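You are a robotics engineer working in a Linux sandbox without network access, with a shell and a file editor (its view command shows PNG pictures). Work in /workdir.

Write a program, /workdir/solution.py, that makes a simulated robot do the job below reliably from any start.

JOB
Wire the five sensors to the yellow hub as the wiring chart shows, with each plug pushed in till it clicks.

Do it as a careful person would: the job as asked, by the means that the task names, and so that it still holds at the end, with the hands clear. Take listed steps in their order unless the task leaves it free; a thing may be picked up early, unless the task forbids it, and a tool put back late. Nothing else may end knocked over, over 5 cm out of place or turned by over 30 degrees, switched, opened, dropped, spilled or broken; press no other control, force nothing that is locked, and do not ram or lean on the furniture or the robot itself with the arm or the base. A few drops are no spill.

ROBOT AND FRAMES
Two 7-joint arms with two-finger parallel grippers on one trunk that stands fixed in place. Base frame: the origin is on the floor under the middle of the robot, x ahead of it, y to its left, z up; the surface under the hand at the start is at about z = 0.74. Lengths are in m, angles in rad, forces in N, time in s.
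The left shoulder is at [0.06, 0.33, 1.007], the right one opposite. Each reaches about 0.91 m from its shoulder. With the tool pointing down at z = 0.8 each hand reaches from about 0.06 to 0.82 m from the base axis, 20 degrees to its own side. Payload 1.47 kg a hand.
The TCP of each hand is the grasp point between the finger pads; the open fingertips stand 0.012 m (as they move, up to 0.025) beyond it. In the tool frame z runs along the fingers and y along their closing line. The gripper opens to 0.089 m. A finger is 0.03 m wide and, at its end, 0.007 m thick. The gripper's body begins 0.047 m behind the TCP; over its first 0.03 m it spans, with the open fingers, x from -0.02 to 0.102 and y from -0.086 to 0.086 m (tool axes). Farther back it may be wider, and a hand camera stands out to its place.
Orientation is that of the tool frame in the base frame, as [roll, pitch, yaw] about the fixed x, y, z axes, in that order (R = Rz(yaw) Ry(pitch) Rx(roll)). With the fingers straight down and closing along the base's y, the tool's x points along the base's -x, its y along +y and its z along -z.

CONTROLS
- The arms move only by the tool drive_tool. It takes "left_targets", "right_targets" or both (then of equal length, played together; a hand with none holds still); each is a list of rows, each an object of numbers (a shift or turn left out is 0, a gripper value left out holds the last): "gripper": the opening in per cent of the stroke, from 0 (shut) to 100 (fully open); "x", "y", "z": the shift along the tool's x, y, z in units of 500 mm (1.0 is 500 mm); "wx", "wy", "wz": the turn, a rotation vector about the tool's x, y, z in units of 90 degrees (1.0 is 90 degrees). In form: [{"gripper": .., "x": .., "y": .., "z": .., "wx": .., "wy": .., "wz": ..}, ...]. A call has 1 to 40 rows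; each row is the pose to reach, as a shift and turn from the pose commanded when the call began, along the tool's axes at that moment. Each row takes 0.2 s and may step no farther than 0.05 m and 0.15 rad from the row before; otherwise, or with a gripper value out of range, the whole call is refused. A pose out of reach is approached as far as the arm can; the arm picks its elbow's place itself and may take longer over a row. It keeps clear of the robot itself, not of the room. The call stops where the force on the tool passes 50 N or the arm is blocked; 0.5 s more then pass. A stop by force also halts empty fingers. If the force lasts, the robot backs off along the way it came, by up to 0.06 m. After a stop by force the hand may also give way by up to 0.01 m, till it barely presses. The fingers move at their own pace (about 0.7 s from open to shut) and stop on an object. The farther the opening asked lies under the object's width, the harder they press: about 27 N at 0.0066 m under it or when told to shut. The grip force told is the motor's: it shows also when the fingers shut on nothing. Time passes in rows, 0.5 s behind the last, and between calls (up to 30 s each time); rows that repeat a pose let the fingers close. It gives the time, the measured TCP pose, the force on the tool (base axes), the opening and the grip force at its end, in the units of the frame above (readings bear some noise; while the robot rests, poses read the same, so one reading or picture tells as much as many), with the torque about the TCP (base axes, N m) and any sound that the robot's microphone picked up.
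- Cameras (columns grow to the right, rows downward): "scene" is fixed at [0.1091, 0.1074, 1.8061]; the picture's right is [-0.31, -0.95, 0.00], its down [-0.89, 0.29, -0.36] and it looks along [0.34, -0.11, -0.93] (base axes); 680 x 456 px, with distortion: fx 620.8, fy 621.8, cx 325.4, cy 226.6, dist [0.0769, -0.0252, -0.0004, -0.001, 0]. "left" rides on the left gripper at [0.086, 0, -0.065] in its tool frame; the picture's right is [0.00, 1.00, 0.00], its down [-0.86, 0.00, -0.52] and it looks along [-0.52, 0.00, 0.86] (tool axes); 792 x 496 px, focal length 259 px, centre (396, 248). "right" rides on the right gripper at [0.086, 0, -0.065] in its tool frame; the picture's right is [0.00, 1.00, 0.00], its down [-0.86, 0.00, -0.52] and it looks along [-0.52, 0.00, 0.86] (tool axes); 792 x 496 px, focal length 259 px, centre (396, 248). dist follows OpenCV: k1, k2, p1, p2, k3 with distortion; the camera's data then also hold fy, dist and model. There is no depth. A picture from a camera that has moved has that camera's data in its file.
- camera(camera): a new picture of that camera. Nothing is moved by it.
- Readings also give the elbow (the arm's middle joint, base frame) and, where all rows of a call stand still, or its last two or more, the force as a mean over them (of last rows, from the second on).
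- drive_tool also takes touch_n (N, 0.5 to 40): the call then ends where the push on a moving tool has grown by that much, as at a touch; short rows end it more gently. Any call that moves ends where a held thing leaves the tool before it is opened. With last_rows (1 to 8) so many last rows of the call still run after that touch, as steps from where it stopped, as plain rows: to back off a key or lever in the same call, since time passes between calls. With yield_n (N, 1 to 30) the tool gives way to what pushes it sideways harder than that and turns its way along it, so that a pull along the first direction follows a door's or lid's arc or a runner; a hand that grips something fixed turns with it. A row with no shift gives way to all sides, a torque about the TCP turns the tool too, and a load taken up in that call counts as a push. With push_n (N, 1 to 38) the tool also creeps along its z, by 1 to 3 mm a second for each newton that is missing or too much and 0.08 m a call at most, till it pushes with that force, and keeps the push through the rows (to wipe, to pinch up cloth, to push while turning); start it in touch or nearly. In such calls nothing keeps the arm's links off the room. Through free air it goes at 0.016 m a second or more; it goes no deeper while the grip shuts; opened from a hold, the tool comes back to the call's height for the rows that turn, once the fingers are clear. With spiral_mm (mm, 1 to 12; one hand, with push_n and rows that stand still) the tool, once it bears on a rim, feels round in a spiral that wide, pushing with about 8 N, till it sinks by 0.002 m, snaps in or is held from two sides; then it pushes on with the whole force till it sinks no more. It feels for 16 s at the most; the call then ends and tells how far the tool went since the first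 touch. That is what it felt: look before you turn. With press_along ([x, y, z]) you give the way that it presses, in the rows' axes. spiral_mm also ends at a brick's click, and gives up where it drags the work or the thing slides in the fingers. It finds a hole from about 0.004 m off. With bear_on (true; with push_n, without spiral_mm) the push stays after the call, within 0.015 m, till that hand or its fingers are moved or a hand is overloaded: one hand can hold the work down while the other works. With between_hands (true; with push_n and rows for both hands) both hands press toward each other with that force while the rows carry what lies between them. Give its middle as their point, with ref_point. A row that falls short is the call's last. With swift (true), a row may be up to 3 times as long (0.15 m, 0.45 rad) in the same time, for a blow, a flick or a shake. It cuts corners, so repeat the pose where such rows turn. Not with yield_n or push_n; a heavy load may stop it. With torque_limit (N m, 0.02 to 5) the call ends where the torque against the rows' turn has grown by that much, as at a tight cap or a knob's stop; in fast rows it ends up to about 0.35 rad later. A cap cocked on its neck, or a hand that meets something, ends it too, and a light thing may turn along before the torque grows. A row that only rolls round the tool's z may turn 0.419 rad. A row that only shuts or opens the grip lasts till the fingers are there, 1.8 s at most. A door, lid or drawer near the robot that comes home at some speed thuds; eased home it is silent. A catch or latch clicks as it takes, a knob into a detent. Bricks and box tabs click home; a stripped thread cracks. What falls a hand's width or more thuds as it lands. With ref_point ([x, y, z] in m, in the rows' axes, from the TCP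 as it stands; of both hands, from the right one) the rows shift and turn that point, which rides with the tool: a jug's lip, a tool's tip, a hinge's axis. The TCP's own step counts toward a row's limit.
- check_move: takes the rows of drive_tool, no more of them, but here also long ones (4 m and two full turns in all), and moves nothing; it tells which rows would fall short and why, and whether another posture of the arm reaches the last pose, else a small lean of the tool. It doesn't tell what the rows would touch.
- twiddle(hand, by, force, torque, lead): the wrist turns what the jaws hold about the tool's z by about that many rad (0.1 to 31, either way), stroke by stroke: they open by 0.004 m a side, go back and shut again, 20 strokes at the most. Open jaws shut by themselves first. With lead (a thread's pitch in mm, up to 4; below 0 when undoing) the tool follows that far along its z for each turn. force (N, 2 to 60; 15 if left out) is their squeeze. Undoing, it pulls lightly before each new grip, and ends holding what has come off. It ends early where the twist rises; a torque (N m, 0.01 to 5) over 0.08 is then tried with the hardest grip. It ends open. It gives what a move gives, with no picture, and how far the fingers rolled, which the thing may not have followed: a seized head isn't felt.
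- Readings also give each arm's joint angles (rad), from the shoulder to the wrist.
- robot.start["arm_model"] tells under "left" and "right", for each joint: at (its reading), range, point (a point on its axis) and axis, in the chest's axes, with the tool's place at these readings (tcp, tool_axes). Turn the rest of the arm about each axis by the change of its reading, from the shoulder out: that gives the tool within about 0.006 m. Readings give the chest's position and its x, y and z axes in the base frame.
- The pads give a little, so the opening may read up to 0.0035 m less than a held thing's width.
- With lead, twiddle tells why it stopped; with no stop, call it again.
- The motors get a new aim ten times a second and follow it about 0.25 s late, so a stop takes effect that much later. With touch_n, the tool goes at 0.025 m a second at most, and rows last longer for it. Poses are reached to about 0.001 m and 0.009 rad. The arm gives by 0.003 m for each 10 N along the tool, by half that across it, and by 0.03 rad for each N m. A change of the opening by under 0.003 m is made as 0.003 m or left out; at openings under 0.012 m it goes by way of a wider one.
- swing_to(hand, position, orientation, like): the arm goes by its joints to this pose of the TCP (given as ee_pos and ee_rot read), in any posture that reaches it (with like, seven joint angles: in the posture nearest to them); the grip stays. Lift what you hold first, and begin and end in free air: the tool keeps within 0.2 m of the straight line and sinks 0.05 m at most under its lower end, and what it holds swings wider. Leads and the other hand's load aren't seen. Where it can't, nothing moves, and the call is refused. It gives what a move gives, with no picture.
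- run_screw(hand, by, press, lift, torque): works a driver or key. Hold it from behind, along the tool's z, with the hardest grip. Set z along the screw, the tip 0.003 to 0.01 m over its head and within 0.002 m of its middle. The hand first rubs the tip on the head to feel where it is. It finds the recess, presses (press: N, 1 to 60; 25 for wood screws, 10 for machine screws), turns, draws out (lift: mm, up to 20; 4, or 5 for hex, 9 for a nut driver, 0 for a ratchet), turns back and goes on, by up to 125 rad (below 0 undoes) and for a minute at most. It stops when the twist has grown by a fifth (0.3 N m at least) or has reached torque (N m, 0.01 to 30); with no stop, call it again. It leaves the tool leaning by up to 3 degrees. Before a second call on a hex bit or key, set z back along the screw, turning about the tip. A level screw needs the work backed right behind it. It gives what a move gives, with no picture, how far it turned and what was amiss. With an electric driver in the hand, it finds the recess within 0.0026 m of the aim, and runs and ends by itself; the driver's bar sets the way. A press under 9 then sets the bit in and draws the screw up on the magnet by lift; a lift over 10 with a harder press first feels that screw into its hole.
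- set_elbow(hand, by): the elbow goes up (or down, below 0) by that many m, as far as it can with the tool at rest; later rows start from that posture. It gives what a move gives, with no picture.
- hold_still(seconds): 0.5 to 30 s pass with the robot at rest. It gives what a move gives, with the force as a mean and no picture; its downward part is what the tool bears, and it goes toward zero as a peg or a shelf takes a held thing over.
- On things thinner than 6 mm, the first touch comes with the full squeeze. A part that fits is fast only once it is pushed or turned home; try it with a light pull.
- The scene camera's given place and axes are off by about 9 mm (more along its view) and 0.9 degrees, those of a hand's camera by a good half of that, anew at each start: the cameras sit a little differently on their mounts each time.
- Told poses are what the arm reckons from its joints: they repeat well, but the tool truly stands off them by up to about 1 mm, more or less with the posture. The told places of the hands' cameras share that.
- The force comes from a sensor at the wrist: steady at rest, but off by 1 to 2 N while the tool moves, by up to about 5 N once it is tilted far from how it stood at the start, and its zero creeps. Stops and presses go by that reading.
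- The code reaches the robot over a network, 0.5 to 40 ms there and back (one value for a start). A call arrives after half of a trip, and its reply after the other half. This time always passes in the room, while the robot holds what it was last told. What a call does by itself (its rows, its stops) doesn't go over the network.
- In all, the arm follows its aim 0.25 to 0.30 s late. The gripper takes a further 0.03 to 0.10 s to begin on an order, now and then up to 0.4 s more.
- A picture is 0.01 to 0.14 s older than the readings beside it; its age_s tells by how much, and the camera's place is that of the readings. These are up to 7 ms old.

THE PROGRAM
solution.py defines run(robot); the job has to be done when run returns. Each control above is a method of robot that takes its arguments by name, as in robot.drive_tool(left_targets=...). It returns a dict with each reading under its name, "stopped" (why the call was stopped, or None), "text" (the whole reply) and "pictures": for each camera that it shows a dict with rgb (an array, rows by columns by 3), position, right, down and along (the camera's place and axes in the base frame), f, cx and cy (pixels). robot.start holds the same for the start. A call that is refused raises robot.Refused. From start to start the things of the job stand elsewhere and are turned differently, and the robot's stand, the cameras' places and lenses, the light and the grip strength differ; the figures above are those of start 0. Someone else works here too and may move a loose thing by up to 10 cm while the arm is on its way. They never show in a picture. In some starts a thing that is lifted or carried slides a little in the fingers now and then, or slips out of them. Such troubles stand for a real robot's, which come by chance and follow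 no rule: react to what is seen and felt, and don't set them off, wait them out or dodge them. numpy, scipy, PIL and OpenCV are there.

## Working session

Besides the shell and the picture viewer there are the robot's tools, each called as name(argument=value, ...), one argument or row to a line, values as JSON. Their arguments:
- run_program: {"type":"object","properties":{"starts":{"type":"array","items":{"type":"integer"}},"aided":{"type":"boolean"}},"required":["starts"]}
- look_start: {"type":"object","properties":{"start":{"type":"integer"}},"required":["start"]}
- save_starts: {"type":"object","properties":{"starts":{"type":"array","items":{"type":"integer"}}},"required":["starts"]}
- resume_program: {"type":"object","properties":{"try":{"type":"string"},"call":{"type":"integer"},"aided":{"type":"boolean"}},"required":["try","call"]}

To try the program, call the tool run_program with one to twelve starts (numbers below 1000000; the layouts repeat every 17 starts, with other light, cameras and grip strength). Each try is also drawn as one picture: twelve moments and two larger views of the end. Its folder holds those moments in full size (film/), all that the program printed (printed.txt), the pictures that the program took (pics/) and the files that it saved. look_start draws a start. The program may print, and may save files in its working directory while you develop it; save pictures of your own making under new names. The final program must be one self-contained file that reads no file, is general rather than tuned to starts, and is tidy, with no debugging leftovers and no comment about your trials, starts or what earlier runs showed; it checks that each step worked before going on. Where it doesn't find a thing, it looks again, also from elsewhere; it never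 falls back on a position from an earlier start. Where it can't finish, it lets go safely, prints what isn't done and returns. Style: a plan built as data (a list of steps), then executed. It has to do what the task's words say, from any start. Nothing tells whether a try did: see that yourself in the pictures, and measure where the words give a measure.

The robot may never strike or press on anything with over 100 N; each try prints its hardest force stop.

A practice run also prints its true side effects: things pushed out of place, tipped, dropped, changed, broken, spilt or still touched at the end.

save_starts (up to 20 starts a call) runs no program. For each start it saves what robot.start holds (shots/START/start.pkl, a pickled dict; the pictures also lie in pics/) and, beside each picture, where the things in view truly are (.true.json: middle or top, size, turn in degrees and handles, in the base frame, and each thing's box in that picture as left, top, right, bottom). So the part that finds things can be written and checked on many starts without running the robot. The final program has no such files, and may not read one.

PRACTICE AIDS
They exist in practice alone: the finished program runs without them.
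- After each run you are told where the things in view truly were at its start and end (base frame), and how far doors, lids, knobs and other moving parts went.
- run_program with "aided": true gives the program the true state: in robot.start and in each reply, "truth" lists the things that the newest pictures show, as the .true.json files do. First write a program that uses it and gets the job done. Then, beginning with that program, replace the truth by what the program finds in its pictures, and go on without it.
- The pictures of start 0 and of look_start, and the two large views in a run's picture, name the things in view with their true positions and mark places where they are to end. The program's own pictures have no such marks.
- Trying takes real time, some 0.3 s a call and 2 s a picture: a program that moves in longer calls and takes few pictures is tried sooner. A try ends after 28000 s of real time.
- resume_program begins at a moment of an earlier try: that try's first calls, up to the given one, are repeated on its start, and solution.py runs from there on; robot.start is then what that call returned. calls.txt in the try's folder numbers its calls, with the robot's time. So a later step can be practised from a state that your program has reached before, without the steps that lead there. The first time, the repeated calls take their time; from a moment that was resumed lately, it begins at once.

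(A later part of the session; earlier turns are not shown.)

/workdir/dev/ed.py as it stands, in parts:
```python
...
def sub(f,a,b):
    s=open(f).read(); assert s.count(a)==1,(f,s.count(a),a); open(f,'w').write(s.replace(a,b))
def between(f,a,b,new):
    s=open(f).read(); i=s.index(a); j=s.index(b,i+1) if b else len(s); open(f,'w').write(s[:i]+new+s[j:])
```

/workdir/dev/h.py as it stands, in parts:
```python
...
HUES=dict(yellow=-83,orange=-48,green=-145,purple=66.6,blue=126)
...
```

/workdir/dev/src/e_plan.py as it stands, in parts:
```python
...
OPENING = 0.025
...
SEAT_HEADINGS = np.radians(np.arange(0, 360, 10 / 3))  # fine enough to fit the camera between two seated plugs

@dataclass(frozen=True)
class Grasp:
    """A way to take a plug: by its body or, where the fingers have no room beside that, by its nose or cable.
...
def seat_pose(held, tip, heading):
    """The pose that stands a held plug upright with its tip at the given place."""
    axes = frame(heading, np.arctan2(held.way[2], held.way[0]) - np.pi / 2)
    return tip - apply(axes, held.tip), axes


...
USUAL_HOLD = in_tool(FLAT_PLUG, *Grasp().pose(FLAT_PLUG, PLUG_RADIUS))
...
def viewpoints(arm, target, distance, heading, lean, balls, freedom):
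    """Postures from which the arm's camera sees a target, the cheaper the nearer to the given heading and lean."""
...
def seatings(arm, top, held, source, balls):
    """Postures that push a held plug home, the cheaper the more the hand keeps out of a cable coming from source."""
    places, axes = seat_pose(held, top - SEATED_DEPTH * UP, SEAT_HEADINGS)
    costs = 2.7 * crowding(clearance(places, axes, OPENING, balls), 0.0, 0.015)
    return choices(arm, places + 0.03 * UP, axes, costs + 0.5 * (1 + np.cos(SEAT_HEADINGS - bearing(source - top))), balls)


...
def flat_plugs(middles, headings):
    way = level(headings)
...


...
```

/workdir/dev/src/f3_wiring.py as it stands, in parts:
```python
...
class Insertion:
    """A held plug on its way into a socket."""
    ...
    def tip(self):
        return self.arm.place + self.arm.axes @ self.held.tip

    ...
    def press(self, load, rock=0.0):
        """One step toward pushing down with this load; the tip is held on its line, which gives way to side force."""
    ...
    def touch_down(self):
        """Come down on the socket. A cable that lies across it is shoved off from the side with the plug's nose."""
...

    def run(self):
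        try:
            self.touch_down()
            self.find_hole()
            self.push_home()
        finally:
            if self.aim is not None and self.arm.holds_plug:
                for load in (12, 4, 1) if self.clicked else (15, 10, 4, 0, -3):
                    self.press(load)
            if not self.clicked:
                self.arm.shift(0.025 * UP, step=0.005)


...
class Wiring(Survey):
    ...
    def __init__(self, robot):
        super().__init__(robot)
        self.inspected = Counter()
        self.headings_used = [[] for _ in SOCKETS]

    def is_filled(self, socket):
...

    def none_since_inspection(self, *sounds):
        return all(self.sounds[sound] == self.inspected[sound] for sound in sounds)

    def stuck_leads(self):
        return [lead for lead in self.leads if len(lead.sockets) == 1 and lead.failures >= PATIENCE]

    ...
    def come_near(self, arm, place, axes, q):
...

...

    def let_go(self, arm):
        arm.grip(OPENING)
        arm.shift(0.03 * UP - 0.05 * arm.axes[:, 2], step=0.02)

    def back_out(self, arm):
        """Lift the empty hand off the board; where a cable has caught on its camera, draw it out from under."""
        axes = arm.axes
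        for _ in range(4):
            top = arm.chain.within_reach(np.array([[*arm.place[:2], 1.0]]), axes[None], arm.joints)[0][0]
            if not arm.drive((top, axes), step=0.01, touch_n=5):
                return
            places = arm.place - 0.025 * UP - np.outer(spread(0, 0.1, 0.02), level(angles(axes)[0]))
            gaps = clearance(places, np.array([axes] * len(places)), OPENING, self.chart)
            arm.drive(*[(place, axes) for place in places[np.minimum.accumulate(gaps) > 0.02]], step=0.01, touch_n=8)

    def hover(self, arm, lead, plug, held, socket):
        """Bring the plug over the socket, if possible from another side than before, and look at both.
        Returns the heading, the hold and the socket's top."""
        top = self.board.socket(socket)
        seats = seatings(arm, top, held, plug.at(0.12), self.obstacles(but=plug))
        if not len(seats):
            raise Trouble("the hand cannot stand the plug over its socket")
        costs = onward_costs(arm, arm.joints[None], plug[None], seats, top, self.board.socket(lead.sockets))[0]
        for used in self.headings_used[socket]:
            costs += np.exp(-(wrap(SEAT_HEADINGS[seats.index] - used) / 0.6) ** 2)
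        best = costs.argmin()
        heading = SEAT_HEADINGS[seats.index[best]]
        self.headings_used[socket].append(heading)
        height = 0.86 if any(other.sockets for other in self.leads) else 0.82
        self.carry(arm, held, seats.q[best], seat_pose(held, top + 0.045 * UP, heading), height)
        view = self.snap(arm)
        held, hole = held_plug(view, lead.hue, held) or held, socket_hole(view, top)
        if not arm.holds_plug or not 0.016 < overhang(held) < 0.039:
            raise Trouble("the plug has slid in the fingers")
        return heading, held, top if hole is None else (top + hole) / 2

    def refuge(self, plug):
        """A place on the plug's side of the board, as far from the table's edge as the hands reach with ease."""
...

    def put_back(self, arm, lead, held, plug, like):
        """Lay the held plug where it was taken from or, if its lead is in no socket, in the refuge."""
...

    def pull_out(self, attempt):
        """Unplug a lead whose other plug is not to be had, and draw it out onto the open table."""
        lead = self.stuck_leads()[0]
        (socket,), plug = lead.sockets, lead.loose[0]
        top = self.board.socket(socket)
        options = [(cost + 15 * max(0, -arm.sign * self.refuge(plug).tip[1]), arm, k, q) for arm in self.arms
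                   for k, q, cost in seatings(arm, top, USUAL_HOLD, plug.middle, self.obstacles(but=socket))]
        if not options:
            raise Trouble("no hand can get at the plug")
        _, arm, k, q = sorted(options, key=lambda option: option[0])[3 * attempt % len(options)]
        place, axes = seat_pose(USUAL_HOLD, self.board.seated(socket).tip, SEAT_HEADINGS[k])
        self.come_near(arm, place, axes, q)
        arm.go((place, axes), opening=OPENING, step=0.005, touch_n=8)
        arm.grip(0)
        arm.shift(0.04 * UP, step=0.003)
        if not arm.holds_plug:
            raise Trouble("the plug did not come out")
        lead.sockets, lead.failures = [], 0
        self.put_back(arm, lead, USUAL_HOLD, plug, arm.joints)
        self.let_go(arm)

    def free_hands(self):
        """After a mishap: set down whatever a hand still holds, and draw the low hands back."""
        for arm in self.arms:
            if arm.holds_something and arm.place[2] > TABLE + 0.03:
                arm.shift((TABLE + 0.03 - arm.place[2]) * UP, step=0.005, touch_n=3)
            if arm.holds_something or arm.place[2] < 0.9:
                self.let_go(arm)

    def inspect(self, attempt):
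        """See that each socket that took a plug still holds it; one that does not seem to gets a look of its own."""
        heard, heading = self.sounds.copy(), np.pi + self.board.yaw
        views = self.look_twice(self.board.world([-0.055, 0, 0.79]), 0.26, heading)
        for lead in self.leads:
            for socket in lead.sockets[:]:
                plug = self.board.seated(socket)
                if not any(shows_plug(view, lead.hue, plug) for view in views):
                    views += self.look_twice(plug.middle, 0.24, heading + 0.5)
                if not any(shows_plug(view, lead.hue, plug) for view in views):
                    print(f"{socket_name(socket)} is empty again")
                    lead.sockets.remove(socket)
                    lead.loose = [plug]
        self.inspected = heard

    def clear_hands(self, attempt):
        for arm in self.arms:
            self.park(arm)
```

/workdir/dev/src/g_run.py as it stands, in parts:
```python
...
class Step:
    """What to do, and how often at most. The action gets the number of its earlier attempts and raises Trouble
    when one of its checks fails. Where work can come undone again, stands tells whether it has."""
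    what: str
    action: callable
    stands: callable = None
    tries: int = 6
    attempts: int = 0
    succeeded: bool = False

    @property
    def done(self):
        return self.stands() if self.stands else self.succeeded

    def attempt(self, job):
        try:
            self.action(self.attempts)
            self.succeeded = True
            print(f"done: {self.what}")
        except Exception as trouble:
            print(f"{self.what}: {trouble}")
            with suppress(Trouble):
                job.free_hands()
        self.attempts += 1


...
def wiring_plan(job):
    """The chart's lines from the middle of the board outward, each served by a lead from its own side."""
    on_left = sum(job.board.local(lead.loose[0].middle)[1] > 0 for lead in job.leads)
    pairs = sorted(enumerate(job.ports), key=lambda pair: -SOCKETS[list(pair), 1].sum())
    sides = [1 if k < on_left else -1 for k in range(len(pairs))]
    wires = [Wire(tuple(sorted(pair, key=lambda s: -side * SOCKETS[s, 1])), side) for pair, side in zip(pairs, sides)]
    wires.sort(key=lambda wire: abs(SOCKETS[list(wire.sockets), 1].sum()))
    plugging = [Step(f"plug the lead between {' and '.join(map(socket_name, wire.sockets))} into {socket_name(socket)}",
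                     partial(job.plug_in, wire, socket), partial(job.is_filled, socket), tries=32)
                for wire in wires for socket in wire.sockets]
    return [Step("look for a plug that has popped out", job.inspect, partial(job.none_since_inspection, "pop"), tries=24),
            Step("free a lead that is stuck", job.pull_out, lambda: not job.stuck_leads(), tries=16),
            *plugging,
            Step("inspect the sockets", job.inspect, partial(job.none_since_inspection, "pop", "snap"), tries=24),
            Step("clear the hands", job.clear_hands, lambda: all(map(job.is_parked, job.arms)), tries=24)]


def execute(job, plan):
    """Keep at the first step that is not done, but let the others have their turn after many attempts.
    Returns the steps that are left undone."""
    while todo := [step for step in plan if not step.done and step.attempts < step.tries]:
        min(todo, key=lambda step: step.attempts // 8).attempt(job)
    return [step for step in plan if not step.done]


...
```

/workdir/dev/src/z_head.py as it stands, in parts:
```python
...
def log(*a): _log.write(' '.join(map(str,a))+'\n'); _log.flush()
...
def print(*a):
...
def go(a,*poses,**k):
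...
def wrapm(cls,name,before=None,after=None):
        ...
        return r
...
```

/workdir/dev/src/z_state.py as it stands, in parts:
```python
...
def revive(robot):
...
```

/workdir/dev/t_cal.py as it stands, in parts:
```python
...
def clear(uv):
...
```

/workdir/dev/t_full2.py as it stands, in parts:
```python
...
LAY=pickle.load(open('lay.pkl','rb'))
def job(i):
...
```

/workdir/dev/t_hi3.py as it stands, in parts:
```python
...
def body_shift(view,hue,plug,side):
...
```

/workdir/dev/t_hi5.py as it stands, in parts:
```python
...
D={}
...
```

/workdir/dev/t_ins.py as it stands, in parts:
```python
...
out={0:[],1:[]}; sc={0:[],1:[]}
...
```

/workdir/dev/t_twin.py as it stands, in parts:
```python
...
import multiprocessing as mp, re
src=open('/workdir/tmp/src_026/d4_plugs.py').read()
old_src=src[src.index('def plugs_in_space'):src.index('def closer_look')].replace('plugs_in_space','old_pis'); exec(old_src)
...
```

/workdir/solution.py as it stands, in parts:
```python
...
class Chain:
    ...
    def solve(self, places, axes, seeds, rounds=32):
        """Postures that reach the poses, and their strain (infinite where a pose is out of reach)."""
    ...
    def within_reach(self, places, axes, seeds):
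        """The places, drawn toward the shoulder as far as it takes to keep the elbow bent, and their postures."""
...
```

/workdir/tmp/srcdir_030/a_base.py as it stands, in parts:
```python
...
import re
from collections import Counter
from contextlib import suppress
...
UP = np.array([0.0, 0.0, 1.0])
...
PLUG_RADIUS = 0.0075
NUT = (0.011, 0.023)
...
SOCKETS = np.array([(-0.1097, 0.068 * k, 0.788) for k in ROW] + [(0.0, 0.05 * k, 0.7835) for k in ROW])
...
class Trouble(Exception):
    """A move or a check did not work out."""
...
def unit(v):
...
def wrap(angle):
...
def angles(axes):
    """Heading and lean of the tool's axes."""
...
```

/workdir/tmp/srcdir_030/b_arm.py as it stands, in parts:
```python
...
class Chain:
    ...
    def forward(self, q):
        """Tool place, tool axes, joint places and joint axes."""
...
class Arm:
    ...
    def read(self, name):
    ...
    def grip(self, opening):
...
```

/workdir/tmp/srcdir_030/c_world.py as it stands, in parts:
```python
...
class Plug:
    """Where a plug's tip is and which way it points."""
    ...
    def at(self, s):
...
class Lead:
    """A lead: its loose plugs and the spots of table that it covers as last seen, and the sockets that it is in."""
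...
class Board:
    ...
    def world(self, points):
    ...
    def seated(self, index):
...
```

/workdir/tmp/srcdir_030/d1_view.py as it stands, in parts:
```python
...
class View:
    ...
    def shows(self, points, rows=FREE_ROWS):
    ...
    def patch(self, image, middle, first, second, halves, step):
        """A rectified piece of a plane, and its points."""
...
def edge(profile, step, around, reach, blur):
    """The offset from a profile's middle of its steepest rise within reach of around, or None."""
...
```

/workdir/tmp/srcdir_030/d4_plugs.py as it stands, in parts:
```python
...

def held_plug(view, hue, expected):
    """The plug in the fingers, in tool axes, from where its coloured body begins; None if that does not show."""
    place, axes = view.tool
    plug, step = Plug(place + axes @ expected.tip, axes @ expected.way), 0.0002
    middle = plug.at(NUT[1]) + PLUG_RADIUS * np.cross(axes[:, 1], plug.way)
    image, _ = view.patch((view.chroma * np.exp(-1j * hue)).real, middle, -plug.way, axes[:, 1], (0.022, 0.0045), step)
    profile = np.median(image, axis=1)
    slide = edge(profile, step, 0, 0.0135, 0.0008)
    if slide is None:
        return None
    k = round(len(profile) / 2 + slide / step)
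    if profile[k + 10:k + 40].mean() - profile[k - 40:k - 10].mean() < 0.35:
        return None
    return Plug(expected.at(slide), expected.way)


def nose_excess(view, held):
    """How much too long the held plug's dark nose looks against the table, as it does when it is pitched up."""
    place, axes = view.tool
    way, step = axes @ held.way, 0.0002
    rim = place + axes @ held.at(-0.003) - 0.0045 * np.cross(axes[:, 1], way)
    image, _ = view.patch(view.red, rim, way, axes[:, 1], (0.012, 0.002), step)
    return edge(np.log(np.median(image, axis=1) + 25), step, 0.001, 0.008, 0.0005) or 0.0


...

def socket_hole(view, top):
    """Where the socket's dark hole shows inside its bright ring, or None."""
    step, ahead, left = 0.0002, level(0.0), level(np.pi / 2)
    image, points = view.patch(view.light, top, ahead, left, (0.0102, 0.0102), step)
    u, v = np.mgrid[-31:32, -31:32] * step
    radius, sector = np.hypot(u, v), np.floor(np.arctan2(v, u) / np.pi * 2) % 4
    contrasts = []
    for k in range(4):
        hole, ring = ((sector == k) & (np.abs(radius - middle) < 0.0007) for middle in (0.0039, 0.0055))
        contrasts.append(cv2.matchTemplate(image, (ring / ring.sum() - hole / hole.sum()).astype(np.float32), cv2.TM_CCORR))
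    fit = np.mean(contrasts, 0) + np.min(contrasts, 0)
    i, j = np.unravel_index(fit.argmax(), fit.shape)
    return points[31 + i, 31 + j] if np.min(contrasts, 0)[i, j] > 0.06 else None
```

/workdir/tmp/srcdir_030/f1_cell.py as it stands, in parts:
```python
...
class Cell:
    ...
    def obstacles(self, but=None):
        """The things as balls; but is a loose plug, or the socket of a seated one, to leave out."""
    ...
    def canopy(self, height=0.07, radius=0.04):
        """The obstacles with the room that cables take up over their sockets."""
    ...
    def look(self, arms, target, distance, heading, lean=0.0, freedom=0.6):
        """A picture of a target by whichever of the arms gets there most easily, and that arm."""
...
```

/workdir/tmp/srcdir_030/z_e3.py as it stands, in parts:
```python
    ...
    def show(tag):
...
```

```bash
cd /workdir/dev; python3 - <<'E'
from ed import *
between('d4_plugs.py','def held_plug','def nose_excess','''def body_shift(view, hue, plug, side, reach):
    """How much farther from the tip than expected a plug's coloured body begins on this side of it, or None."""
    step, middle = 0.0002, plug.at(NUT[1]) + PLUG_RADIUS * side
    image, _ = view.patch((view.chroma * np.exp(-1j * hue)).real, middle, -plug.way, np.cross(plug.way, side),
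                          (0.022, 0.0045), step)
    profile = np.median(image, axis=1)
    shift = edge(profile, step, 0, reach, 0.0008)
    if shift is None:
        return None
    k = round(len(profile) / 2 + shift / step)
    return shift if profile[k + 10:k + 40].mean() - profile[k - 40:k - 10].mean() > 0.35 else None


def held_plug(view, hue, expected):
    """The plug in the fingers, in tool axes; None if it does not show."""
    place, axes = view.tool
    plug = Plug(place + axes @ expected.tip, axes @ expected.way)
    slide = body_shift(view, hue, plug, np.cross(axes[:, 1], plug.way), 0.0135)
    return None if slide is None else Plug(expected.at(slide), expected.way)


''')
sub('d4_plugs.py','def socket_hole','''def proud_sockets(views, board, hues):
    """Of the sockets with plugs of the given hues, those where most slanted views show it higher than the rest of its row."""
    rises = np.full((len(views), len(SOCKETS)), np.nan)
    for view, own in zip(views, rises):
        for socket, hue in hues.items():
            plug = board.seated(socket)
            side = unit(view.place - plug.middle) * [1, 1, 0]
            if np.linalg.norm(side) > 0.5 and view.shows(plug.at(np.array([0.013, 0.035]))).all():
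                own[socket] = body_shift(view, hue, plug, unit(side), 0.009) or np.nan
    rows = np.ma.masked_invalid(rises.reshape(-1, 2, 5))
    rows[rows.count(2) < 3] = np.ma.masked
    excess = np.ma.median(rows - np.ma.median(rows, axis=2, keepdims=True), axis=0)
    return set(np.flatnonzero(excess.filled(0) > 0.0014))


def socket_hole''')
sub('f3_wiring.py','''    def run(self):
        try:
            self.touch_down()''','''    def press_again(self):
        """Press a plug right down that stands in the socket already."""
        self.zero, self.aim = self.arm.read("force"), self.tip[:2]
        for load, rock in [(load, 0) for load in (11, 14, 17, 19, 21, 21)] + [(23, rock) for rock in (2, -2, 0)]:
            self.press(load, rock)
        borne = self.arm.read("force")[2] - self.zero[2]
        for load in (12, 4, 1):
            self.press(load)
        if borne < 15:
            raise Trouble("the plug did not bear the push")

    def run(self):
        try:
            self.touch_down()''')
sub('f3_wiring.py','''        self.inspected = Counter()
''','''        self.pops_inspected, self.checked = 0, False
        self.proud, self.pressed = set(), set()
''')
between('f3_wiring.py','    def none_since_inspection','    def stuck_leads','')
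sub('f3_wiring.py','''    def let_go(self, arm):
''','''    def let_go(self, arm):
        self.checked = False
''')
sub('f3_wiring.py','''                return
            places = arm.place - 0.025''','''                return
            self.pressed.clear()
            places = arm.place - 0.025''')
between('f3_wiring.py','    def pull_out','    def free_hands','''    def seize(self, socket, source, goal, attempt):
        """Grip a seated plug, whose cable comes from source, with a hand that reaches goal; each attempt in another way.
        Returns the arm and its heading."""
        top, balls = self.board.socket(socket), self.obstacles(but=socket)
        options = [(cost + 15 * max(0, -arm.sign * goal[1]), arm, SEAT_HEADINGS[k], q) for arm in self.arms
                   for k, q, cost in seatings(arm, top, USUAL_HOLD, source, balls)]
        if not options:
            raise Trouble("no hand can get at the plug")
        _, arm, heading, q = sorted(options, key=lambda option: option[0])[3 * attempt % len(options)]
        place, axes = seat_pose(USUAL_HOLD, self.board.seated(socket).tip, heading)
        self.come_near(arm, place, axes, q)
        arm.go((place, axes), opening=OPENING, step=0.005, touch_n=8)
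        arm.grip(0)
        if not arm.holds_plug:
            raise Trouble("the fingers did not close on the seated plug")
        return arm, heading

    def pull_out(self, attempt):
        """Unplug a lead whose other plug is not to be had, and draw it out onto the open table."""
        lead = self.stuck_leads()[0]
        (socket,), plug = lead.sockets, lead.loose[0]
        arm, _ = self.seize(socket, plug.middle, self.refuge(plug).tip, attempt)
        arm.shift(0.04 * UP, step=0.003)
        if not arm.holds_plug:
            raise Trouble("the plug did not come out")
        lead.sockets, lead.failures = [], 0
        self.put_back(arm, lead, USUAL_HOLD, plug, arm.joints)
        self.let_go(arm)

    def press_home(self, attempt):
        socket = sorted(self.proud)[attempt % len(self.proud)]
        lead = next(lead for lead in self.leads if socket in lead.sockets)
        top = self.board.socket(socket)
        arm, heading = self.seize(socket, self.board.socket(lead.sockets).mean(0), top, 3 * attempt)
        Insertion(arm, heading, USUAL_HOLD, top).press_again()
        self.proud.remove(socket)
        self.pressed.add(socket)
        self.let_go(arm)
        self.back_out(arm)

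''')
sub('f3_wiring.py','heard, heading = self.sounds.copy(), np.pi','pops, heading = self.sounds["pop"], np.pi')
sub('f3_wiring.py','''                    lead.loose = [plug]
        self.inspected = heard
''','''                    lead.loose = [plug]
                    self.proud.discard(socket)
        self.pops_inspected = pops

    def check_wiring(self, attempt):
        """Inspect the sockets, and look at them aslant from all round for plugs that a tug at the cable has lifted."""
        self.inspect(attempt)
        views = []
        for arm in self.arms:
            target = self.board.world([-0.055, 0.05 * arm.sign, 0.8])
            for heading in np.pi + self.board.yaw - arm.sign * np.array([0.0, 1.3, 2.0]):
                with suppress(Trouble):
                    views.append(self.look([arm], target, 0.24, heading, np.radians(-35))[0])
        if len(views) < 2:
            raise Trouble("the hands cannot get round the board")
        hues = {socket: lead.hue for lead in self.leads for socket in lead.sockets}
        self.proud, self.checked = proud_sockets(views, self.board, hues) - self.pressed, True
''')
between('g_run.py','    return [Step("look for a plug','\n\ndef execute','''    return [Step("look for a plug that has popped out", job.inspect, lambda: job.pops_inspected == job.sounds["pop"], tries=24),
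            Step("free a lead that is stuck", job.pull_out, lambda: not job.stuck_leads(), tries=16),
            *plugging,
            Step("press home a plug that stands proud", job.press_home, lambda: not job.proud),
            Step("check the wiring", job.check_wiring, lambda: job.checked, tries=24),
            Step("clear the hands", job.clear_hands, lambda: all(map(job.is_parked, job.arms)), tries=48)]
''')
E
sed -n '/^def execute/,$p' src/g_run.py; cat > t_hi8.py <<'E'
from t_hi5 import *
from t_full2 import job,LAY
for run,(V,B,T) in D.items():
    hues={s:np.radians(HUES[T[s]['name'].split()[0]]) for s in T}
    print([proud_sockets([V[k-1] for k in S],B,hues) for S in ((3,6,7,9,12,13),(3,6,9,12),(3,9),(1,2))])
for i in sorted(LAY):
    c=job(i); c.leads=[Lead(0,[],sockets=list(range(10)))]; out=[]
    for arm in c.arms:
        target=c.board.world([-0.055,0.05*arm.sign,0.8])
        for h in np.pi+c.board.yaw-arm.sign*np.array([0,1.3,2.0]):
            f=viewpoints(arm,target,0.24,h,np.radians(-35),c.canopy(),0.6)
            out.append(str(np.degrees(angles(arm.chain.forward(f.q[f.cost.argmin()])[1][0])).round()) if len(f) else '-')
    print(i,*out)
E
python3 t_hi8.py
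```

```text
def execute(job, plan):
    """Keep at the first step that is not done, but let the others have their turn after many attempts.
    Returns the steps that are left undone."""
    while todo := [step for step in plan if not step.done and step.attempts < step.tries]:
        min(todo, key=lambda step: step.attempts // 8).attempt(job)
    return [step for step in plan if not step.done]


def run(robot):
    job = Wiring(robot)
    for step in survey_plan(job):
        if execute(job, [step]):
            print(f"NOT DONE: {step.what}, and all of the wiring")
            return
    for step in execute(job, wiring_plan(job)):
        print(f"NOT DONE: {step.what}")
[{np.int64(0), np.int64(7)}, {np.int64(0), np.int64(7)}, {np.int64(0), np.int64(5), np.int64(7)}, set()]
[{np.int64(1)}, {np.int64(1)}, {np.int64(1)}, {np.int64(5)}]
0 [-180.  -25.] [106. -25.] [ 65. -25.] [-180.  -25.] [-106.  -35.] [-65. -25.]
1 [-180.  -25.] [106. -25.] [ 65. -25.] [-180.  -25.] [-105.  -25.] [-65. -25.]
2 [-180.  -25.] [106. -25.] [ 65. -25.] [-180.  -25.] [-105.  -35.] [-65. -25.]
3 [-180.  -25.] [106. -25.] [ 65. -25.] [-180.  -25.] [-105.  -25.] [-65. -25.]
5 [-180.  -25.] [106. -25.] [ 65. -25.] [-180.  -25.] [-105.  -35.] [-65. -25.]
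9 [-180.  -25.] [106. -25.] [ 65. -25.] [-180.  -25.] [-105.  -35.] [-65. -25.]
10 [-180.  -25.] [106. -25.] [ 65. -25.] [-180.  -25.] [-105.  -35.] [-65. -25.]
12 [180. -25.] [105. -25.] [ 85. -25.] [180. -25.] [-106.  -25.] [-66. -25.]
14 [180. -25.] [105. -35.] [ 85. -35.] [180. -25.] [-106.  -25.] [-85. -25.]
16 [180. -25.] [105. -25.] [ 65. -25.] [180. -25.] [-106.  -35.] [-66. -25.]
```

```bash
cd /workdir/dev; python3 - <<'E'
from ed import *
sub('g_run.py','''    when one of its checks fails. Where work can come undone again, stands tells whether it has."""''','''    when one of its checks fails. Where work can come undone again, stands tells whether it has.
    A closing step waits till nothing else is left to try."""''')
sub('g_run.py','''    tries: int = 6
''','''    tries: int = 6
    closing: bool = False
''')
sub('g_run.py','lambda: not job.proud),','lambda: not job.proud, closing=True),')
sub('g_run.py','lambda: job.checked, tries=24)','lambda: job.checked, tries=16, closing=True)')
sub('g_run.py','job.arms)), tries=48)','job.arms)), tries=16, closing=True)')
sub('g_run.py','key=lambda step: step.attempts // 8)','key=lambda step: (step.closing, step.attempts // 8))')
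E
cat > src/z_press.py <<'E'
_pa=Insertion.press_again
def pa(s):
    VERB[0]=s.top,s.heading,s.held
    try: _pa(s)
    finally: VERB[0]=None
Insertion.press_again=pa
wrapm(Wiring,'check_wiring',after=lambda s,r,a:log('  proud',s.proud))
wrapm(Wiring,'seize',after=lambda s,r,*a:log('  seized',a[0],r[0].side,round(np.degrees(r[1])),r[0].read('force'),r[0].read('width')))
E
cat > src/z_res.py <<'E'
def run(robot):
    c=revive(robot)
    for l in c.leads: l.loose=[flat_plugs(c.board.world([0,0.4,0]),0.0)]
    try: log('LEFT',[s.what for s in execute(c,wiring_plan(c))])
    except Exception: log(traceback.format_exc())
E
./build.sh z_head.py z_state.py z_press.py z_res.py
```

```text
1935 /workdir/solution.py
```

resume_program(
  try="031_start371",
  call=970,
  aided=true,
)

```text
start 371: the program ran to its end; ended at 1686 s after 137 calls; force stops 0; side effects: none; picture: runs/034_start371/film.png
truly, at the start (base frame, m): yellow lead middle [0.755, 0.241, 0.743]; yellow plug middle [0.636, 0.309, 0.747], turned -112.0 degrees; yellow plug middle [0.621, 0.266, 0.747], turned -110.0 degrees; orange lead middle [0.793, 0.125, 0.746]; orange plug middle [0.697, 0.221, 0.748], turned -124.0 degrees; orange plug middle [0.668, 0.181, 0.747], turned -122.0 degrees; green lead middle [0.715, 0.136, 0.743]; green plug middle [0.579, 0.117, 0.747], turned -73.0 degrees; green plug middle [0.594, 0.075, 0.747], turned -74.0 degrees; purple lead middle [0.67, -0.416, 0.743]; purple plug middle [0.538, -0.384, 0.747], turned -94.0 degrees; purple plug middle [0.535, -0.43, 0.747], turned -94.0 degrees; blue lead middle [0.706, -0.483, 0.743]; blue plug middle [0.57, -0.478, 0.747], turned -82.0 degrees; blue plug middle [0.576, -0.523, 0.747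], turned -82.0 degrees
truly, at the end (base frame, m): yellow lead middle [0.662, -0.049, 0.815]; yellow plug middle [0.634, -0.013, 0.8], turned -180.0 degrees; yellow plug middle [0.743, -0.15, 0.796], turned 158.0 degrees; orange lead middle [0.688, -0.129, 0.834]; orange plug middle [0.634, -0.082, 0.8], turned 82.0 degrees; orange plug middle [0.744, -0.05, 0.796], turned -71.0 degrees; green lead middle [0.663, -0.107, 0.803]; green plug middle [0.744, -0.1, 0.796], turned -78.0 degrees; green plug middle [0.634, -0.217, 0.8], turned 121.0 degrees; purple lead middle [0.664, -0.221, 0.809]; purple plug middle [0.634, -0.15, 0.8], turned 147.0 degrees; purple plug middle [0.744, -0.25, 0.796], turned -176.0 degrees; blue lead middle [0.713, -0.297, 0.864]; blue plug middle [0.634, -0.286, 0.8], turned 168.0 degrees; blue plug middle [0.744, -0.201, 0.796], turned -162.0 degrees
```

```bash
cd /workdir/dev; grep -v 'pic .* look<\|look_twice<' ../runs/034_start371/log.txt | cut -c1-170
```

```text
  proud {np.int64(1), np.int64(2)}
>> done: check the wiring
     SHORT [ 0.614 -0.081  0.842] [ 0.616 -0.082  0.818] [179.862 -30.482] [-180.  -30.] [ 0.68  0.42 -0.27  2.07 -0.6   0.22 -2.13] clock: 1539.9
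left_ee_pos: [0.3599, 0.4202, 1.0801]
left_ee_rot: [-3.14, -0.002, 0.004]
left_force: [0.2, -0.3, 0.1]
left_wrist_torque: [0.08, 0.04, 0.01]
left_width: 0.025
left_gripper_force: 0.0
left_joint angles: [0.241, -0.618, -0.375, 2.224, -0.216, 1.503, -0.052]
left_elbow: [-0.0611, 0.3798, 1.2741]
right_ee_pos: [0.6137, -0.0807, 0.842]
right_ee_rot: [-3.138, 0.532, 3.141]
right_force: [-1.0, 0.2, 4.3]
right_wrist_torque: [-0.14, -0.05, -0.11]
right_width: 0.0254
right_gripper_force: 0.1
>> press home a plug that stands proud: the right hand fell short (stopped in row 13 (right hand): the force on the tool changed by as much as was asked; the commanded po
     SHORT [ 0.618 -0.137  0.835] [ 0.618 -0.141  0.818] [149.962 -30.086] [150. -30.] [ 0.65  0.43 -0.26  2.01 -0.7   0.49 -1.59] clock: 1549.5
left_ee_pos: [0.3599, 0.4202, 1.0801]
left_ee_rot: [-3.14, -0.002, 0.004]
left_force: [0.1, -0.5, 0.3]
left_wrist_torque: [0.11, 0.02, 0.01]
left_width: 0.025
left_gripper_force: 0.0
left_joint angles: [0.241, -0.618, -0.375, 2.224, -0.216, 1.503, -0.052]
left_elbow: [-0.0611, 0.3798, 1.2741]
right_ee_pos: [0.6182, -0.1373, 0.8353]
right_ee_rot: [3.121, 0.525, 2.607]
right_force: [-0.1, 1.5, 2.5]
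right_wrist_torque: [-0.03, 0.04, -0.08]
right_width: 0.0254
right_gripper_force: 0.5

>> press home a plug that stands proud: the right hand fell short (stopped in row 14 (right hand): the force on the tool changed by as much as was asked; the commanded po
     SHORT [ 0.614 -0.07   0.846] [ 0.618 -0.073  0.818] [149.646 -30.596] [150. -30.] [ 0.75  0.49 -0.22  1.86 -0.64  0.64 -1.56] clock: 1558.3
left_ee_pos: [0.3599, 0.4201, 1.0801]
left_ee_rot: [-3.14, -0.002, 0.004]
left_force: [-0.1, -0.4, 0.4]
left_wrist_torque: [0.08, -0.01, 0.01]
left_width: 0.025
left_gripper_force: 0.0
left_joint angles: [0.241, -0.616, -0.375, 2.224, -0.216, 1.501, -0.052]
left_elbow: [-0.0611, 0.3798, 1.2741]
right_ee_pos: [0.6137, -0.0699, 0.8457]
right_ee_rot: [3.14, 0.534, 2.611]
right_force: [-0.2, 0.6, 2.5]
right_wrist_torque: [-0.15, 0.04, -0.11]
right_width: 0.025
right_gripper_force: 0.0

>> press home a plug that stands proud: the right hand fell short (stopped in row 11 (right hand): the force on the tool changed by as much as was asked; the commanded po
     SHORT [ 0.621 -0.136  0.829] [ 0.619 -0.139  0.818] [143.542 -29.972] [143.333 -30.   ] [ 0.67  0.47 -0.26  1.95 -0.67  0.56 -1.5 ] clock: 1569.1
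left_ee_pos: [0.3599, 0.4202, 1.0801]
left_ee_rot: [-3.14, -0.002, 0.004]
left_force: [0.2, -0.3, 0.4]
left_wrist_torque: [0.07, 0.04, 0.01]
left_width: 0.025
left_gripper_force: 0.0
left_joint angles: [0.241, -0.616, -0.375, 2.224, -0.216, 1.501, -0.052]
left_elbow: [-0.0611, 0.3798, 1.2741]
right_ee_pos: [0.6205, -0.1357, 0.8285]
right_ee_rot: [3.119, 0.523, 2.494]
right_force: [-0.1, 1.4, 2.6]
right_wrist_torque: [-0.04, 0.05, -0.09]
right_width: 0.0254
right_gripper_force: 0.4

>> press home a plug that stands proud: the right hand fell short (stopped in row 14 (right hand): the force on the tool changed by as much as was asked; the commanded po
  seized 1 right 113 [0.7 0.2 1. ] 0.0148
     t=1583.2 {} tip [ -0.3  -0.7 -11.1] true [-2. -1. -9.] tilt 3 lean -30.2 F [0.  1.1 3.8] gf 26.0  
     t=1584.0 {} tip [ -0.3  -0.6 -11.2] true [-2. -1. -9.] tilt 3 lean -30.3 F [-0.   2.7  7. ] gf 26.2  
     t=1584.7 {} tip [ -0.4  -0.6 -11.3] true [-2. -1. -9.] tilt 3 lean -30.1 F [0.5 1.2 9. ] gf 26.2  
     t=1585.5 {} tip [ -0.8  -0.7 -11.6] true [ -1.   0. -10.] tilt 3 lean -30.0 F [ 1.   0.1 10.1] gf 25.8  
     t=1586.2 {} tip [ -0.3  -0.5 -12.8] true [ -2.  -1. -11.] tilt 3 lean -29.8 F [ 0.5 -1.6 10.2] gf 25.5  
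     t=1587.0 {} tip [ -0.3  -0.5 -13.2] true [ -2.  -1. -11.] tilt 3 lean -30.1 F [ 0.2 -2.4 12.3] gf 25.8  
     t=1587.8 {} tip [  0.2  -0.4 -13.2] true [ -1.   0. -11.] tilt 4 lean -28.6 F [ 0.7 -3.7 13.2] gf 25.6  
     t=1588.5 {} tip [ -0.3  -0.5 -13.9] true [ -0.  -0. -11.] tilt 1 lean -31.0 F [ 0.1 -0.8 18.1] gf 25.7  
     t=1589.3 {} tip [ -0.1  -0.4 -14. ] true [ -0.  -0. -11.] tilt 2 lean -30.5 F [ 0.2  0.  19.4] gf 25.7  
     t=1590.1 {} tip [  0.   -0.4 -13.8] true [ -0.  -0. -11.] tilt 2 lean -29.9 F [ 1.5 -2.8 15.9] gf 26.2  
     t=1590.8 {} tip [  0.   -0.4 -13.9] true [ -0.  -0. -11.] tilt 2 lean -30.1 F [-0.  -7.2 10.4] gf 25.8  
     t=1591.6 {} tip [  0.1  -0.3 -13.9] true [ -0.  -0. -11.] tilt 2 lean -29.7 F [ 0.9 -5.7  7.2] gf 25.8  
>> done: press home a plug that stands proud
  seized 2 right 253 [-1.6  1.3  0.9] 0.0152
     t=1612.0 {} tip [ -0.    0.6 -11.7] true [ -0.   1. -11.] tilt 2 lean -30.1 F [-0.7 -3.9  3.7] gf 25.3  
     t=1612.8 {} tip [ -0.2   1.  -11.5] true [ -0.   1. -11.] tilt 2 lean -30.1 F [ 0.7 -4.2  6.8] gf 25.2  
     t=1613.6 {} tip [ -0.4   0.6 -11.5] true [ -0.   1. -11.] tilt 1 lean -30.4 F [-0.7 -2.3  8.6] gf 25.2  
     t=1614.5 {} tip [ -0.1   0.2 -11.8] true [  0.   0. -11.] tilt 1 lean -30.2 F [-1.3 -1.4 10.7] gf 25.4  
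     t=1615.3 {} tip [  0.1   0.2 -11.8] true [  0.   0. -11.] tilt 1 lean -30.2 F [-2.1 -1.3 12.7] gf 25.5  
     t=1616.1 {} tip [  0.1   0.1 -11.8] true [  0.   0. -11.] tilt 1 lean -30.1 F [-0.1 -2.8 15.8] gf 25.7  
     t=1616.8 {} tip [  1.1   0.7 -11.7] true [ -0.   1. -11.] tilt 2 lean -28.0 F [ 2.1 -5.2 19.6] gf 25.4  
     t=1617.6 {} tip [ -0.7   0.5 -11.8] true [  0.   0. -11.] tilt 1 lean -31.8 F [-0.7  0.1 18.8] gf 25.3  
     t=1618.3 {} tip [ -0.1   0.3 -11.9] true [  0.   0. -11.] tilt 1 lean -30.6 F [ 0.1 -0.9 23.5] gf 24.7  
     t=1619.1 {} tip [  0.4  -0.  -11.9] true [  0.   0. -11.] tilt 1 lean -29.9 F [-3.6  2.9 16. ] gf 26.1  
     t=1619.9 {} tip [  0.6  -0.2 -12. ] true [  0.   0. -11.] tilt 1 lean -29.7 F [-5.3  5.6 10.8] gf 25.7  
     t=1620.6 {} tip [  0.9  -0.1 -12.1] true [  0.   0. -11.] tilt 1 lean -29.5 F [-4.5  6.4  6.9] gf 25.8  
>> done: press home a plug that stands proud
  proud set()
>> done: check the wiring
>> done: clear the hands
LEFT []
```

```bash
cd /workdir/dev; python3 - <<'E'
from ed import *
sub('f3_wiring.py','''        self.headings_used = [[] for _ in SOCKETS]
''','''        self.hovered_from, self.seized_from = defaultdict(list), defaultdict(list)
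''')
sub('a_base.py','import Counter','import Counter, defaultdict')
sub('f3_wiring.py','''        for used in self.headings_used[socket]:
            costs += np.exp(-(wrap(SEAT_HEADINGS[seats.index] - used) / 0.6) ** 2)
        best = costs.argmin()
        heading = SEAT_HEADINGS[seats.index[best]]
        self.headings_used[socket].append(heading)
''','''        best = (costs + sameness(SEAT_HEADINGS[seats.index], self.hovered_from[socket])).argmin()
        heading = SEAT_HEADINGS[seats.index[best]]
        self.hovered_from[socket].append(heading)
''')
sub('e_plan.py','''@dataclass
class Choices''','''def sameness(headings, used):
    """A cost for headings that are like ones used before."""
    return sum(np.exp(-(wrap(headings - heading) / 0.6) ** 2) for heading in used)


@dataclass
class Choices''')
between('f3_wiring.py','    def seize','        place, axes = seat_pose(USUAL_HOLD, self.board.seated','''    def seize(self, socket, source, goal):
        """Grip a seated plug, whose cable comes from source, with a hand that reaches goal and from another side
        than before. Returns the arm and its heading."""
        top, balls, used = self.board.socket(socket), self.obstacles(but=socket), self.seized_from[socket]
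        options = [(cost + 15 * max(0, -arm.sign * goal[1]) + 1.5 * sameness(SEAT_HEADINGS[k], used), arm, SEAT_HEADINGS[k], q)
                   for arm in self.arms for k, q, cost in seatings(arm, top, USUAL_HOLD, source, balls)]
        if not options:
            raise Trouble("no hand can get at the plug")
        _, arm, heading, q = min(options, key=lambda option: option[0])
        used.append(heading)
''')
sub('f3_wiring.py','self.refuge(plug).tip, attempt)','self.refuge(plug).tip)')
sub('f3_wiring.py','top, 3 * attempt)','top)')
sub('g_run.py','lambda: not job.proud, closing=True)','lambda: not job.proud, tries=12, closing=True)')
E
./build.sh z_head.py z_state.py z_press.py z_res.py
```

```text
1939 /workdir/solution.py
```

resume_program(
  try="031_start357",
  call=849,
  aided=true,
)

```text
start 357: the program ran to its end; ended at 1500 s after 109 calls; force stops 0; side effects: none; picture: runs/035_start357/film.png
truly, at the start (base frame, m): yellow lead middle [0.615, 0.423, 0.743]; yellow plug middle [0.479, 0.429, 0.747], turned -83.0 degrees; yellow plug middle [0.485, 0.383, 0.747], turned -83.0 degrees; orange lead middle [0.499, 0.304, 0.743]; orange plug middle [0.362, 0.31, 0.747], turned -83.0 degrees; orange plug middle [0.368, 0.265, 0.747], turned -83.0 degrees; green lead middle [0.53, 0.172, 0.743]; green plug middle [0.397, 0.203, 0.747], turned -94.0 degrees; green plug middle [0.394, 0.158, 0.747], turned -94.0 degrees; purple lead middle [0.57, -0.336, 0.743]; purple plug middle [0.444, -0.285, 0.747], turned -103.0 degrees; purple plug middle [0.434, -0.329, 0.747], turned -103.0 degrees; blue lead middle [0.569, -0.47, 0.743]; blue plug middle [0.451, -0.401, 0.747], turned -111.0 degrees; blue plug middle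 [0.435, -0.444, 0.747], turned -111.0 degrees; wiring chart middle [0.757, -0.09, 0.873], turned -92.0 degrees
truly, at the end (base frame, m): yellow lead middle [0.5, 0.005, 0.82]; yellow plug middle [0.544, -0.05, 0.796], turned -144.0 degrees; yellow plug middle [0.433, 0.086, 0.8], turned -9.0 degrees; orange lead middle [0.511, -0.016, 0.806]; orange plug middle [0.434, 0.019, 0.8], turned 148.0 degrees; orange plug middle [0.544, 0.049, 0.796], turned -104.0 degrees; green lead middle [0.457, -0.002, 0.805]; green plug middle [0.434, -0.118, 0.8], turned -116.0 degrees; green plug middle [0.544, 0.0, 0.796], turned 11.0 degrees; purple lead middle [0.465, -0.121, 0.805]; purple plug middle [0.434, -0.05, 0.8], turned 136.0 degrees; purple plug middle [0.544, -0.149, 0.796], turned 152.0 degrees; blue lead middle [0.53, -0.184, 0.803]; blue plug middle [0.434, -0.185, 0.8], turned 154.0 degrees; blue plug middle [0.544, -0.1, 0.796], turned -90.0 degrees
```

```bash
cd /workdir/dev; grep '^>>\|proud\|seized\|LEFT\|!!' ../runs/035_start357/log.txt | cut -c1-170; echo; for r in 354 355 357 358 360 362 363 365 367 371 383; do grep -A7 'route.* s-' ../runs/031_start$r/log.txt | grep 'route.* s-\|^>>' | cut -c1-70 | sed 's/\[\[.*//; s/cost [-0-9.]* //' | tr '\n' '|' | cut -c1-520; echo; done; grep -B6 -A3 thud ../runs/031_start355/log.txt ../runs/031_start371/log.txt | cut -d- -f2- | cut -c1-200 | grep -v ' pic '
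```

```text
  proud {np.int64(0), np.int64(7)}
>> done: check the wiring
  seized 0 left 57 [4.  0.3 5.9] 0.0156
>> done: press home a plug that stands proud
  seized 7 right 357 [-1.  -0.4  3. ] 0.0148
>> done: press home a plug that stands proud
  proud set()
>> done: check the wiring
>> done: clear the hands
LEFT []

  route to 6: left s-12 CABLE LETGO |  route to 2: right s-12 CABLE LETGO |  route to 5: left s-12 CABLE LETGO |  route to 4: right s-20 LETGO |  route to 8: right s-20 LETGO |  route to 0: left s-20 ASIDE LETGO |

  route to 6: left s-12 CABLE LETGO |  route to 2: right s-12 CABLE LETGO |  route to 5: left s-12 CABLE LETGO |  route to 4: right s-20 LETGO |  route to 8: right s-20 LETGO |  route to 0: left s-20 LETGO |

  route to 6: left s-12 CABLE LETGO |  route to 2: right s-12 CABLE LETGO |  route to 5: left s-12 CABLE LETGO |  route to 4: right s-20 LETGO |  route to 8: right s-20 LETGO |  route to 0: left s-20 LETGO |

  route to 6: left s-12 CABLE LETGO |  route to 2: right s-35 CABLE LETGO |  route to 5: left s-12 CABLE LETGO |  route to 4: right s-20 LETGO |  route to 8: right s-20 LETGO |

  route to 6: left s-12 FLIP CABLE LETGO |  route to 2: right s-12 CABLE LETGO |  route to 5: left s-12 CABLE LETGO |  route to 4: right s-20 LETGO |  route to 8: right s-20 LETGO |  route to 0: left s-20 FLIP ASIDE LETGO |

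  route to 6: left s-12 CABLE LETGO |  route to 2: right s-12 CABLE LETGO |  route to 5: left s-12 CABLE LETGO |  route to 4: right s-45 FLIP ASIDE LETGO |  route to 8: right s-20 LETGO |  route to 0: left s-20 LETGO |

  route to 6: left s-12 CABLE LETGO |  route to 2: right s-12 CABLE LETGO |  route to 5: left s-12 CABLE LETGO |  route to 4: left s-45 FLIP LETGO |  route to 8: left s-20 FLIP LETGO |  route to 0: right s-20 LETGO |

  route to 6: left s-12 CABLE LETGO |  route to 2: right s-12 CABLE ASIDE LETGO |  route to 5: left s-12 CABLE LETGO |  route to 4: right s-20 LETGO |  route to 8: right s-20 LETGO |  route to 0: left s-20 LETGO |

  route to 6: left s-12 CABLE LETGO |  route to 2: right s-12 CABLE LETGO |  route to 5: left s-12 CABLE LETGO |  route to 4: right s-20 ASIDE LETGO |  route to 8: right s-20 LETGO |  route to 0: left s-20 LETGO |

  route to 6: left s-12 CABLE LETGO |  route to 2: right s-12 CABLE LETGO |  route to 5: left s-12 CABLE LETGO |  route to 4: right s-20 LETGO |  route to 8: right s-20 LETGO |  route to 0: left s-20 ASIDE LETGO |

  route to 6: left s-12 CABLE LETGO |  route to 2: right s-12 CABLE LETGO |  route to 5: left s-12 CABLE LETGO |  route to 4: right s-45 FLIP LETGO |  route to 8: right s-20 LETGO |  route to 0: left s-20 LETGO |

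  found orange [[0.646 0.148 0.747] h242 r0 m0.90]<or [0.646, 0.149, 0.747] h242 t90> [[0.691 0.209 0.747] h293 r0 m0.81]<or [0.689, 0.21, 0.751] h294 t88> 276
  route to 5: cost 2.3 left s60 [[0.646 0.148 0.747] h242 r0 m0.90] None
  nose -0.2 s=27.8 90
  closed w=0.0147 gf=27.8  z 0.7487 ('or', 90) [-0.7  0.1  0.3]
../runs/031_start355/log.txt:     !! drive_tool thud None ['hover', 'carry', 'go', 'go', 'drive', 'send']
  hover socket 5 heading 197 slide 0.5 hole [-0.441 -0.077  0.   ]
     t=413.9 {} tip [-0.4  1.1  7.3] true [-1.  1.  7.] tilt 0 lean -30.0 F [-1.2  0.2  0.4] gf 28.1  
-
     t=717.6 {} tip [  0.6  -0.4 -14.1] true [ -1.  -1. -12.] tilt 0 lean -29.9 F [-5.8 -1.9 15.5] gf 22.8  
     t=718.3 {} tip [  0.9  -0.3 -14.1] true [ -1.  -1. -12.] tilt 1 lean -29.7 F [-8.1 -2.2 12.3] gf 23.1  
     t=719.1 {} tip [  1.2  -0.4 -14.1] true [ -1.  -1. -11.] tilt 1 lean -29.6 F [-7.  -2.3 10. ] gf 22.6  
  insert calls 22 tilt 0 aim [ 0.  -0.3] t=719
>> done: port 1
     !! drive_tool pop None ['travel', 'park', 'swing_over', 'shift', 'drive', 'send']
../runs/031_start371/log.txt:     !! swing_to thud None ['look_twice', 'look', 'travel', 'park', 'swing_over', 'swing']
  found blue [[ 0.576 -0.523  0.747] h188 r0 m0.91]<bl [0.576, -0.523, 0.748] h189 t90> [[ 0.57  -0.478  0.747] h188 r0 m0.88]<bl [0.57, -0.478, 0.747] h188 t90> 214
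```

```bash
cd /workdir/dev; python3 - <<'E'
from ed import *
sub('f3_wiring.py','[[*arm.place[:2], 1.0]]','[[*arm.place[:2], 1.06]]')
E
cat > t_bo.py <<'E'
from t_full2 import *
bad=0;n=0;worst=[]
for i in sorted(LAY):
    c=job(i)
    for s in (0,2,4,5,7,9):
        top=c.board.socket(s)
        for a in c.arms:
            f=seatings(a,top,USUAL_HOLD,top+[0,.2,0],c.obstacles())
            if not len(f): continue
            q=f.q[np.argsort(f.cost)[:40:4]]; p,ax,_,_=a.chain.forward(q); r=[]
            for z in (1.0,1.06):
                t,q2=a.chain.within_reach(np.column_stack([p[:,:2],np.full(len(p),z)]),ax,q)
                st=a.chain.solve(t,ax,q2)[1]; r.append((np.isinf(st).sum(),np.abs(q2-q).max()))
            worst.append((len(q),*r[0],*r[1]))
W=np.array(worst); print(W[:,[0,1,3]].sum(0),np.percentile(W[:,2],[50,90,99]),np.percentile(W[:,4],[50,90,99]))
E
python3 t_bo.py; ./build.sh; cd /workdir; python3 - <<'E'
import ast,re
s=open('solution.py').read(); t=ast.parse(s)
names=[n.name for n in ast.walk(t) if isinstance(n,(ast.FunctionDef,ast.ClassDef))]+[x.id for n in t.body if isinstance(n,ast.Assign) for tg in n.targets for x in ast.walk(tg) if isinstance(x,ast.Name)]+[a.asname or a.name for n in t.body if isinstance(n,(ast.Import,ast.ImportFrom)) for a in n.names]
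print('unused',[n for n in set(names) if len(re.findall(r'\b'+n+r'\b',s))<2 and not n.startswith('__')])
print(max(map(len,s.split('\n'))), re.findall(r'open\(|pickle|truth|log\(.\w',s))
E
rm -rf tmp/srcdir_036; cp -r dev/src tmp/srcdir_036; cp solution.py tmp/solution_036.py
```

```text
[1171.   17.   33.] [0.381 0.49  0.633] [0.536 0.606 0.727]
1828 /workdir/solution.py
unused []
128 ['log(cv', 'log(im', 'log(np']
```

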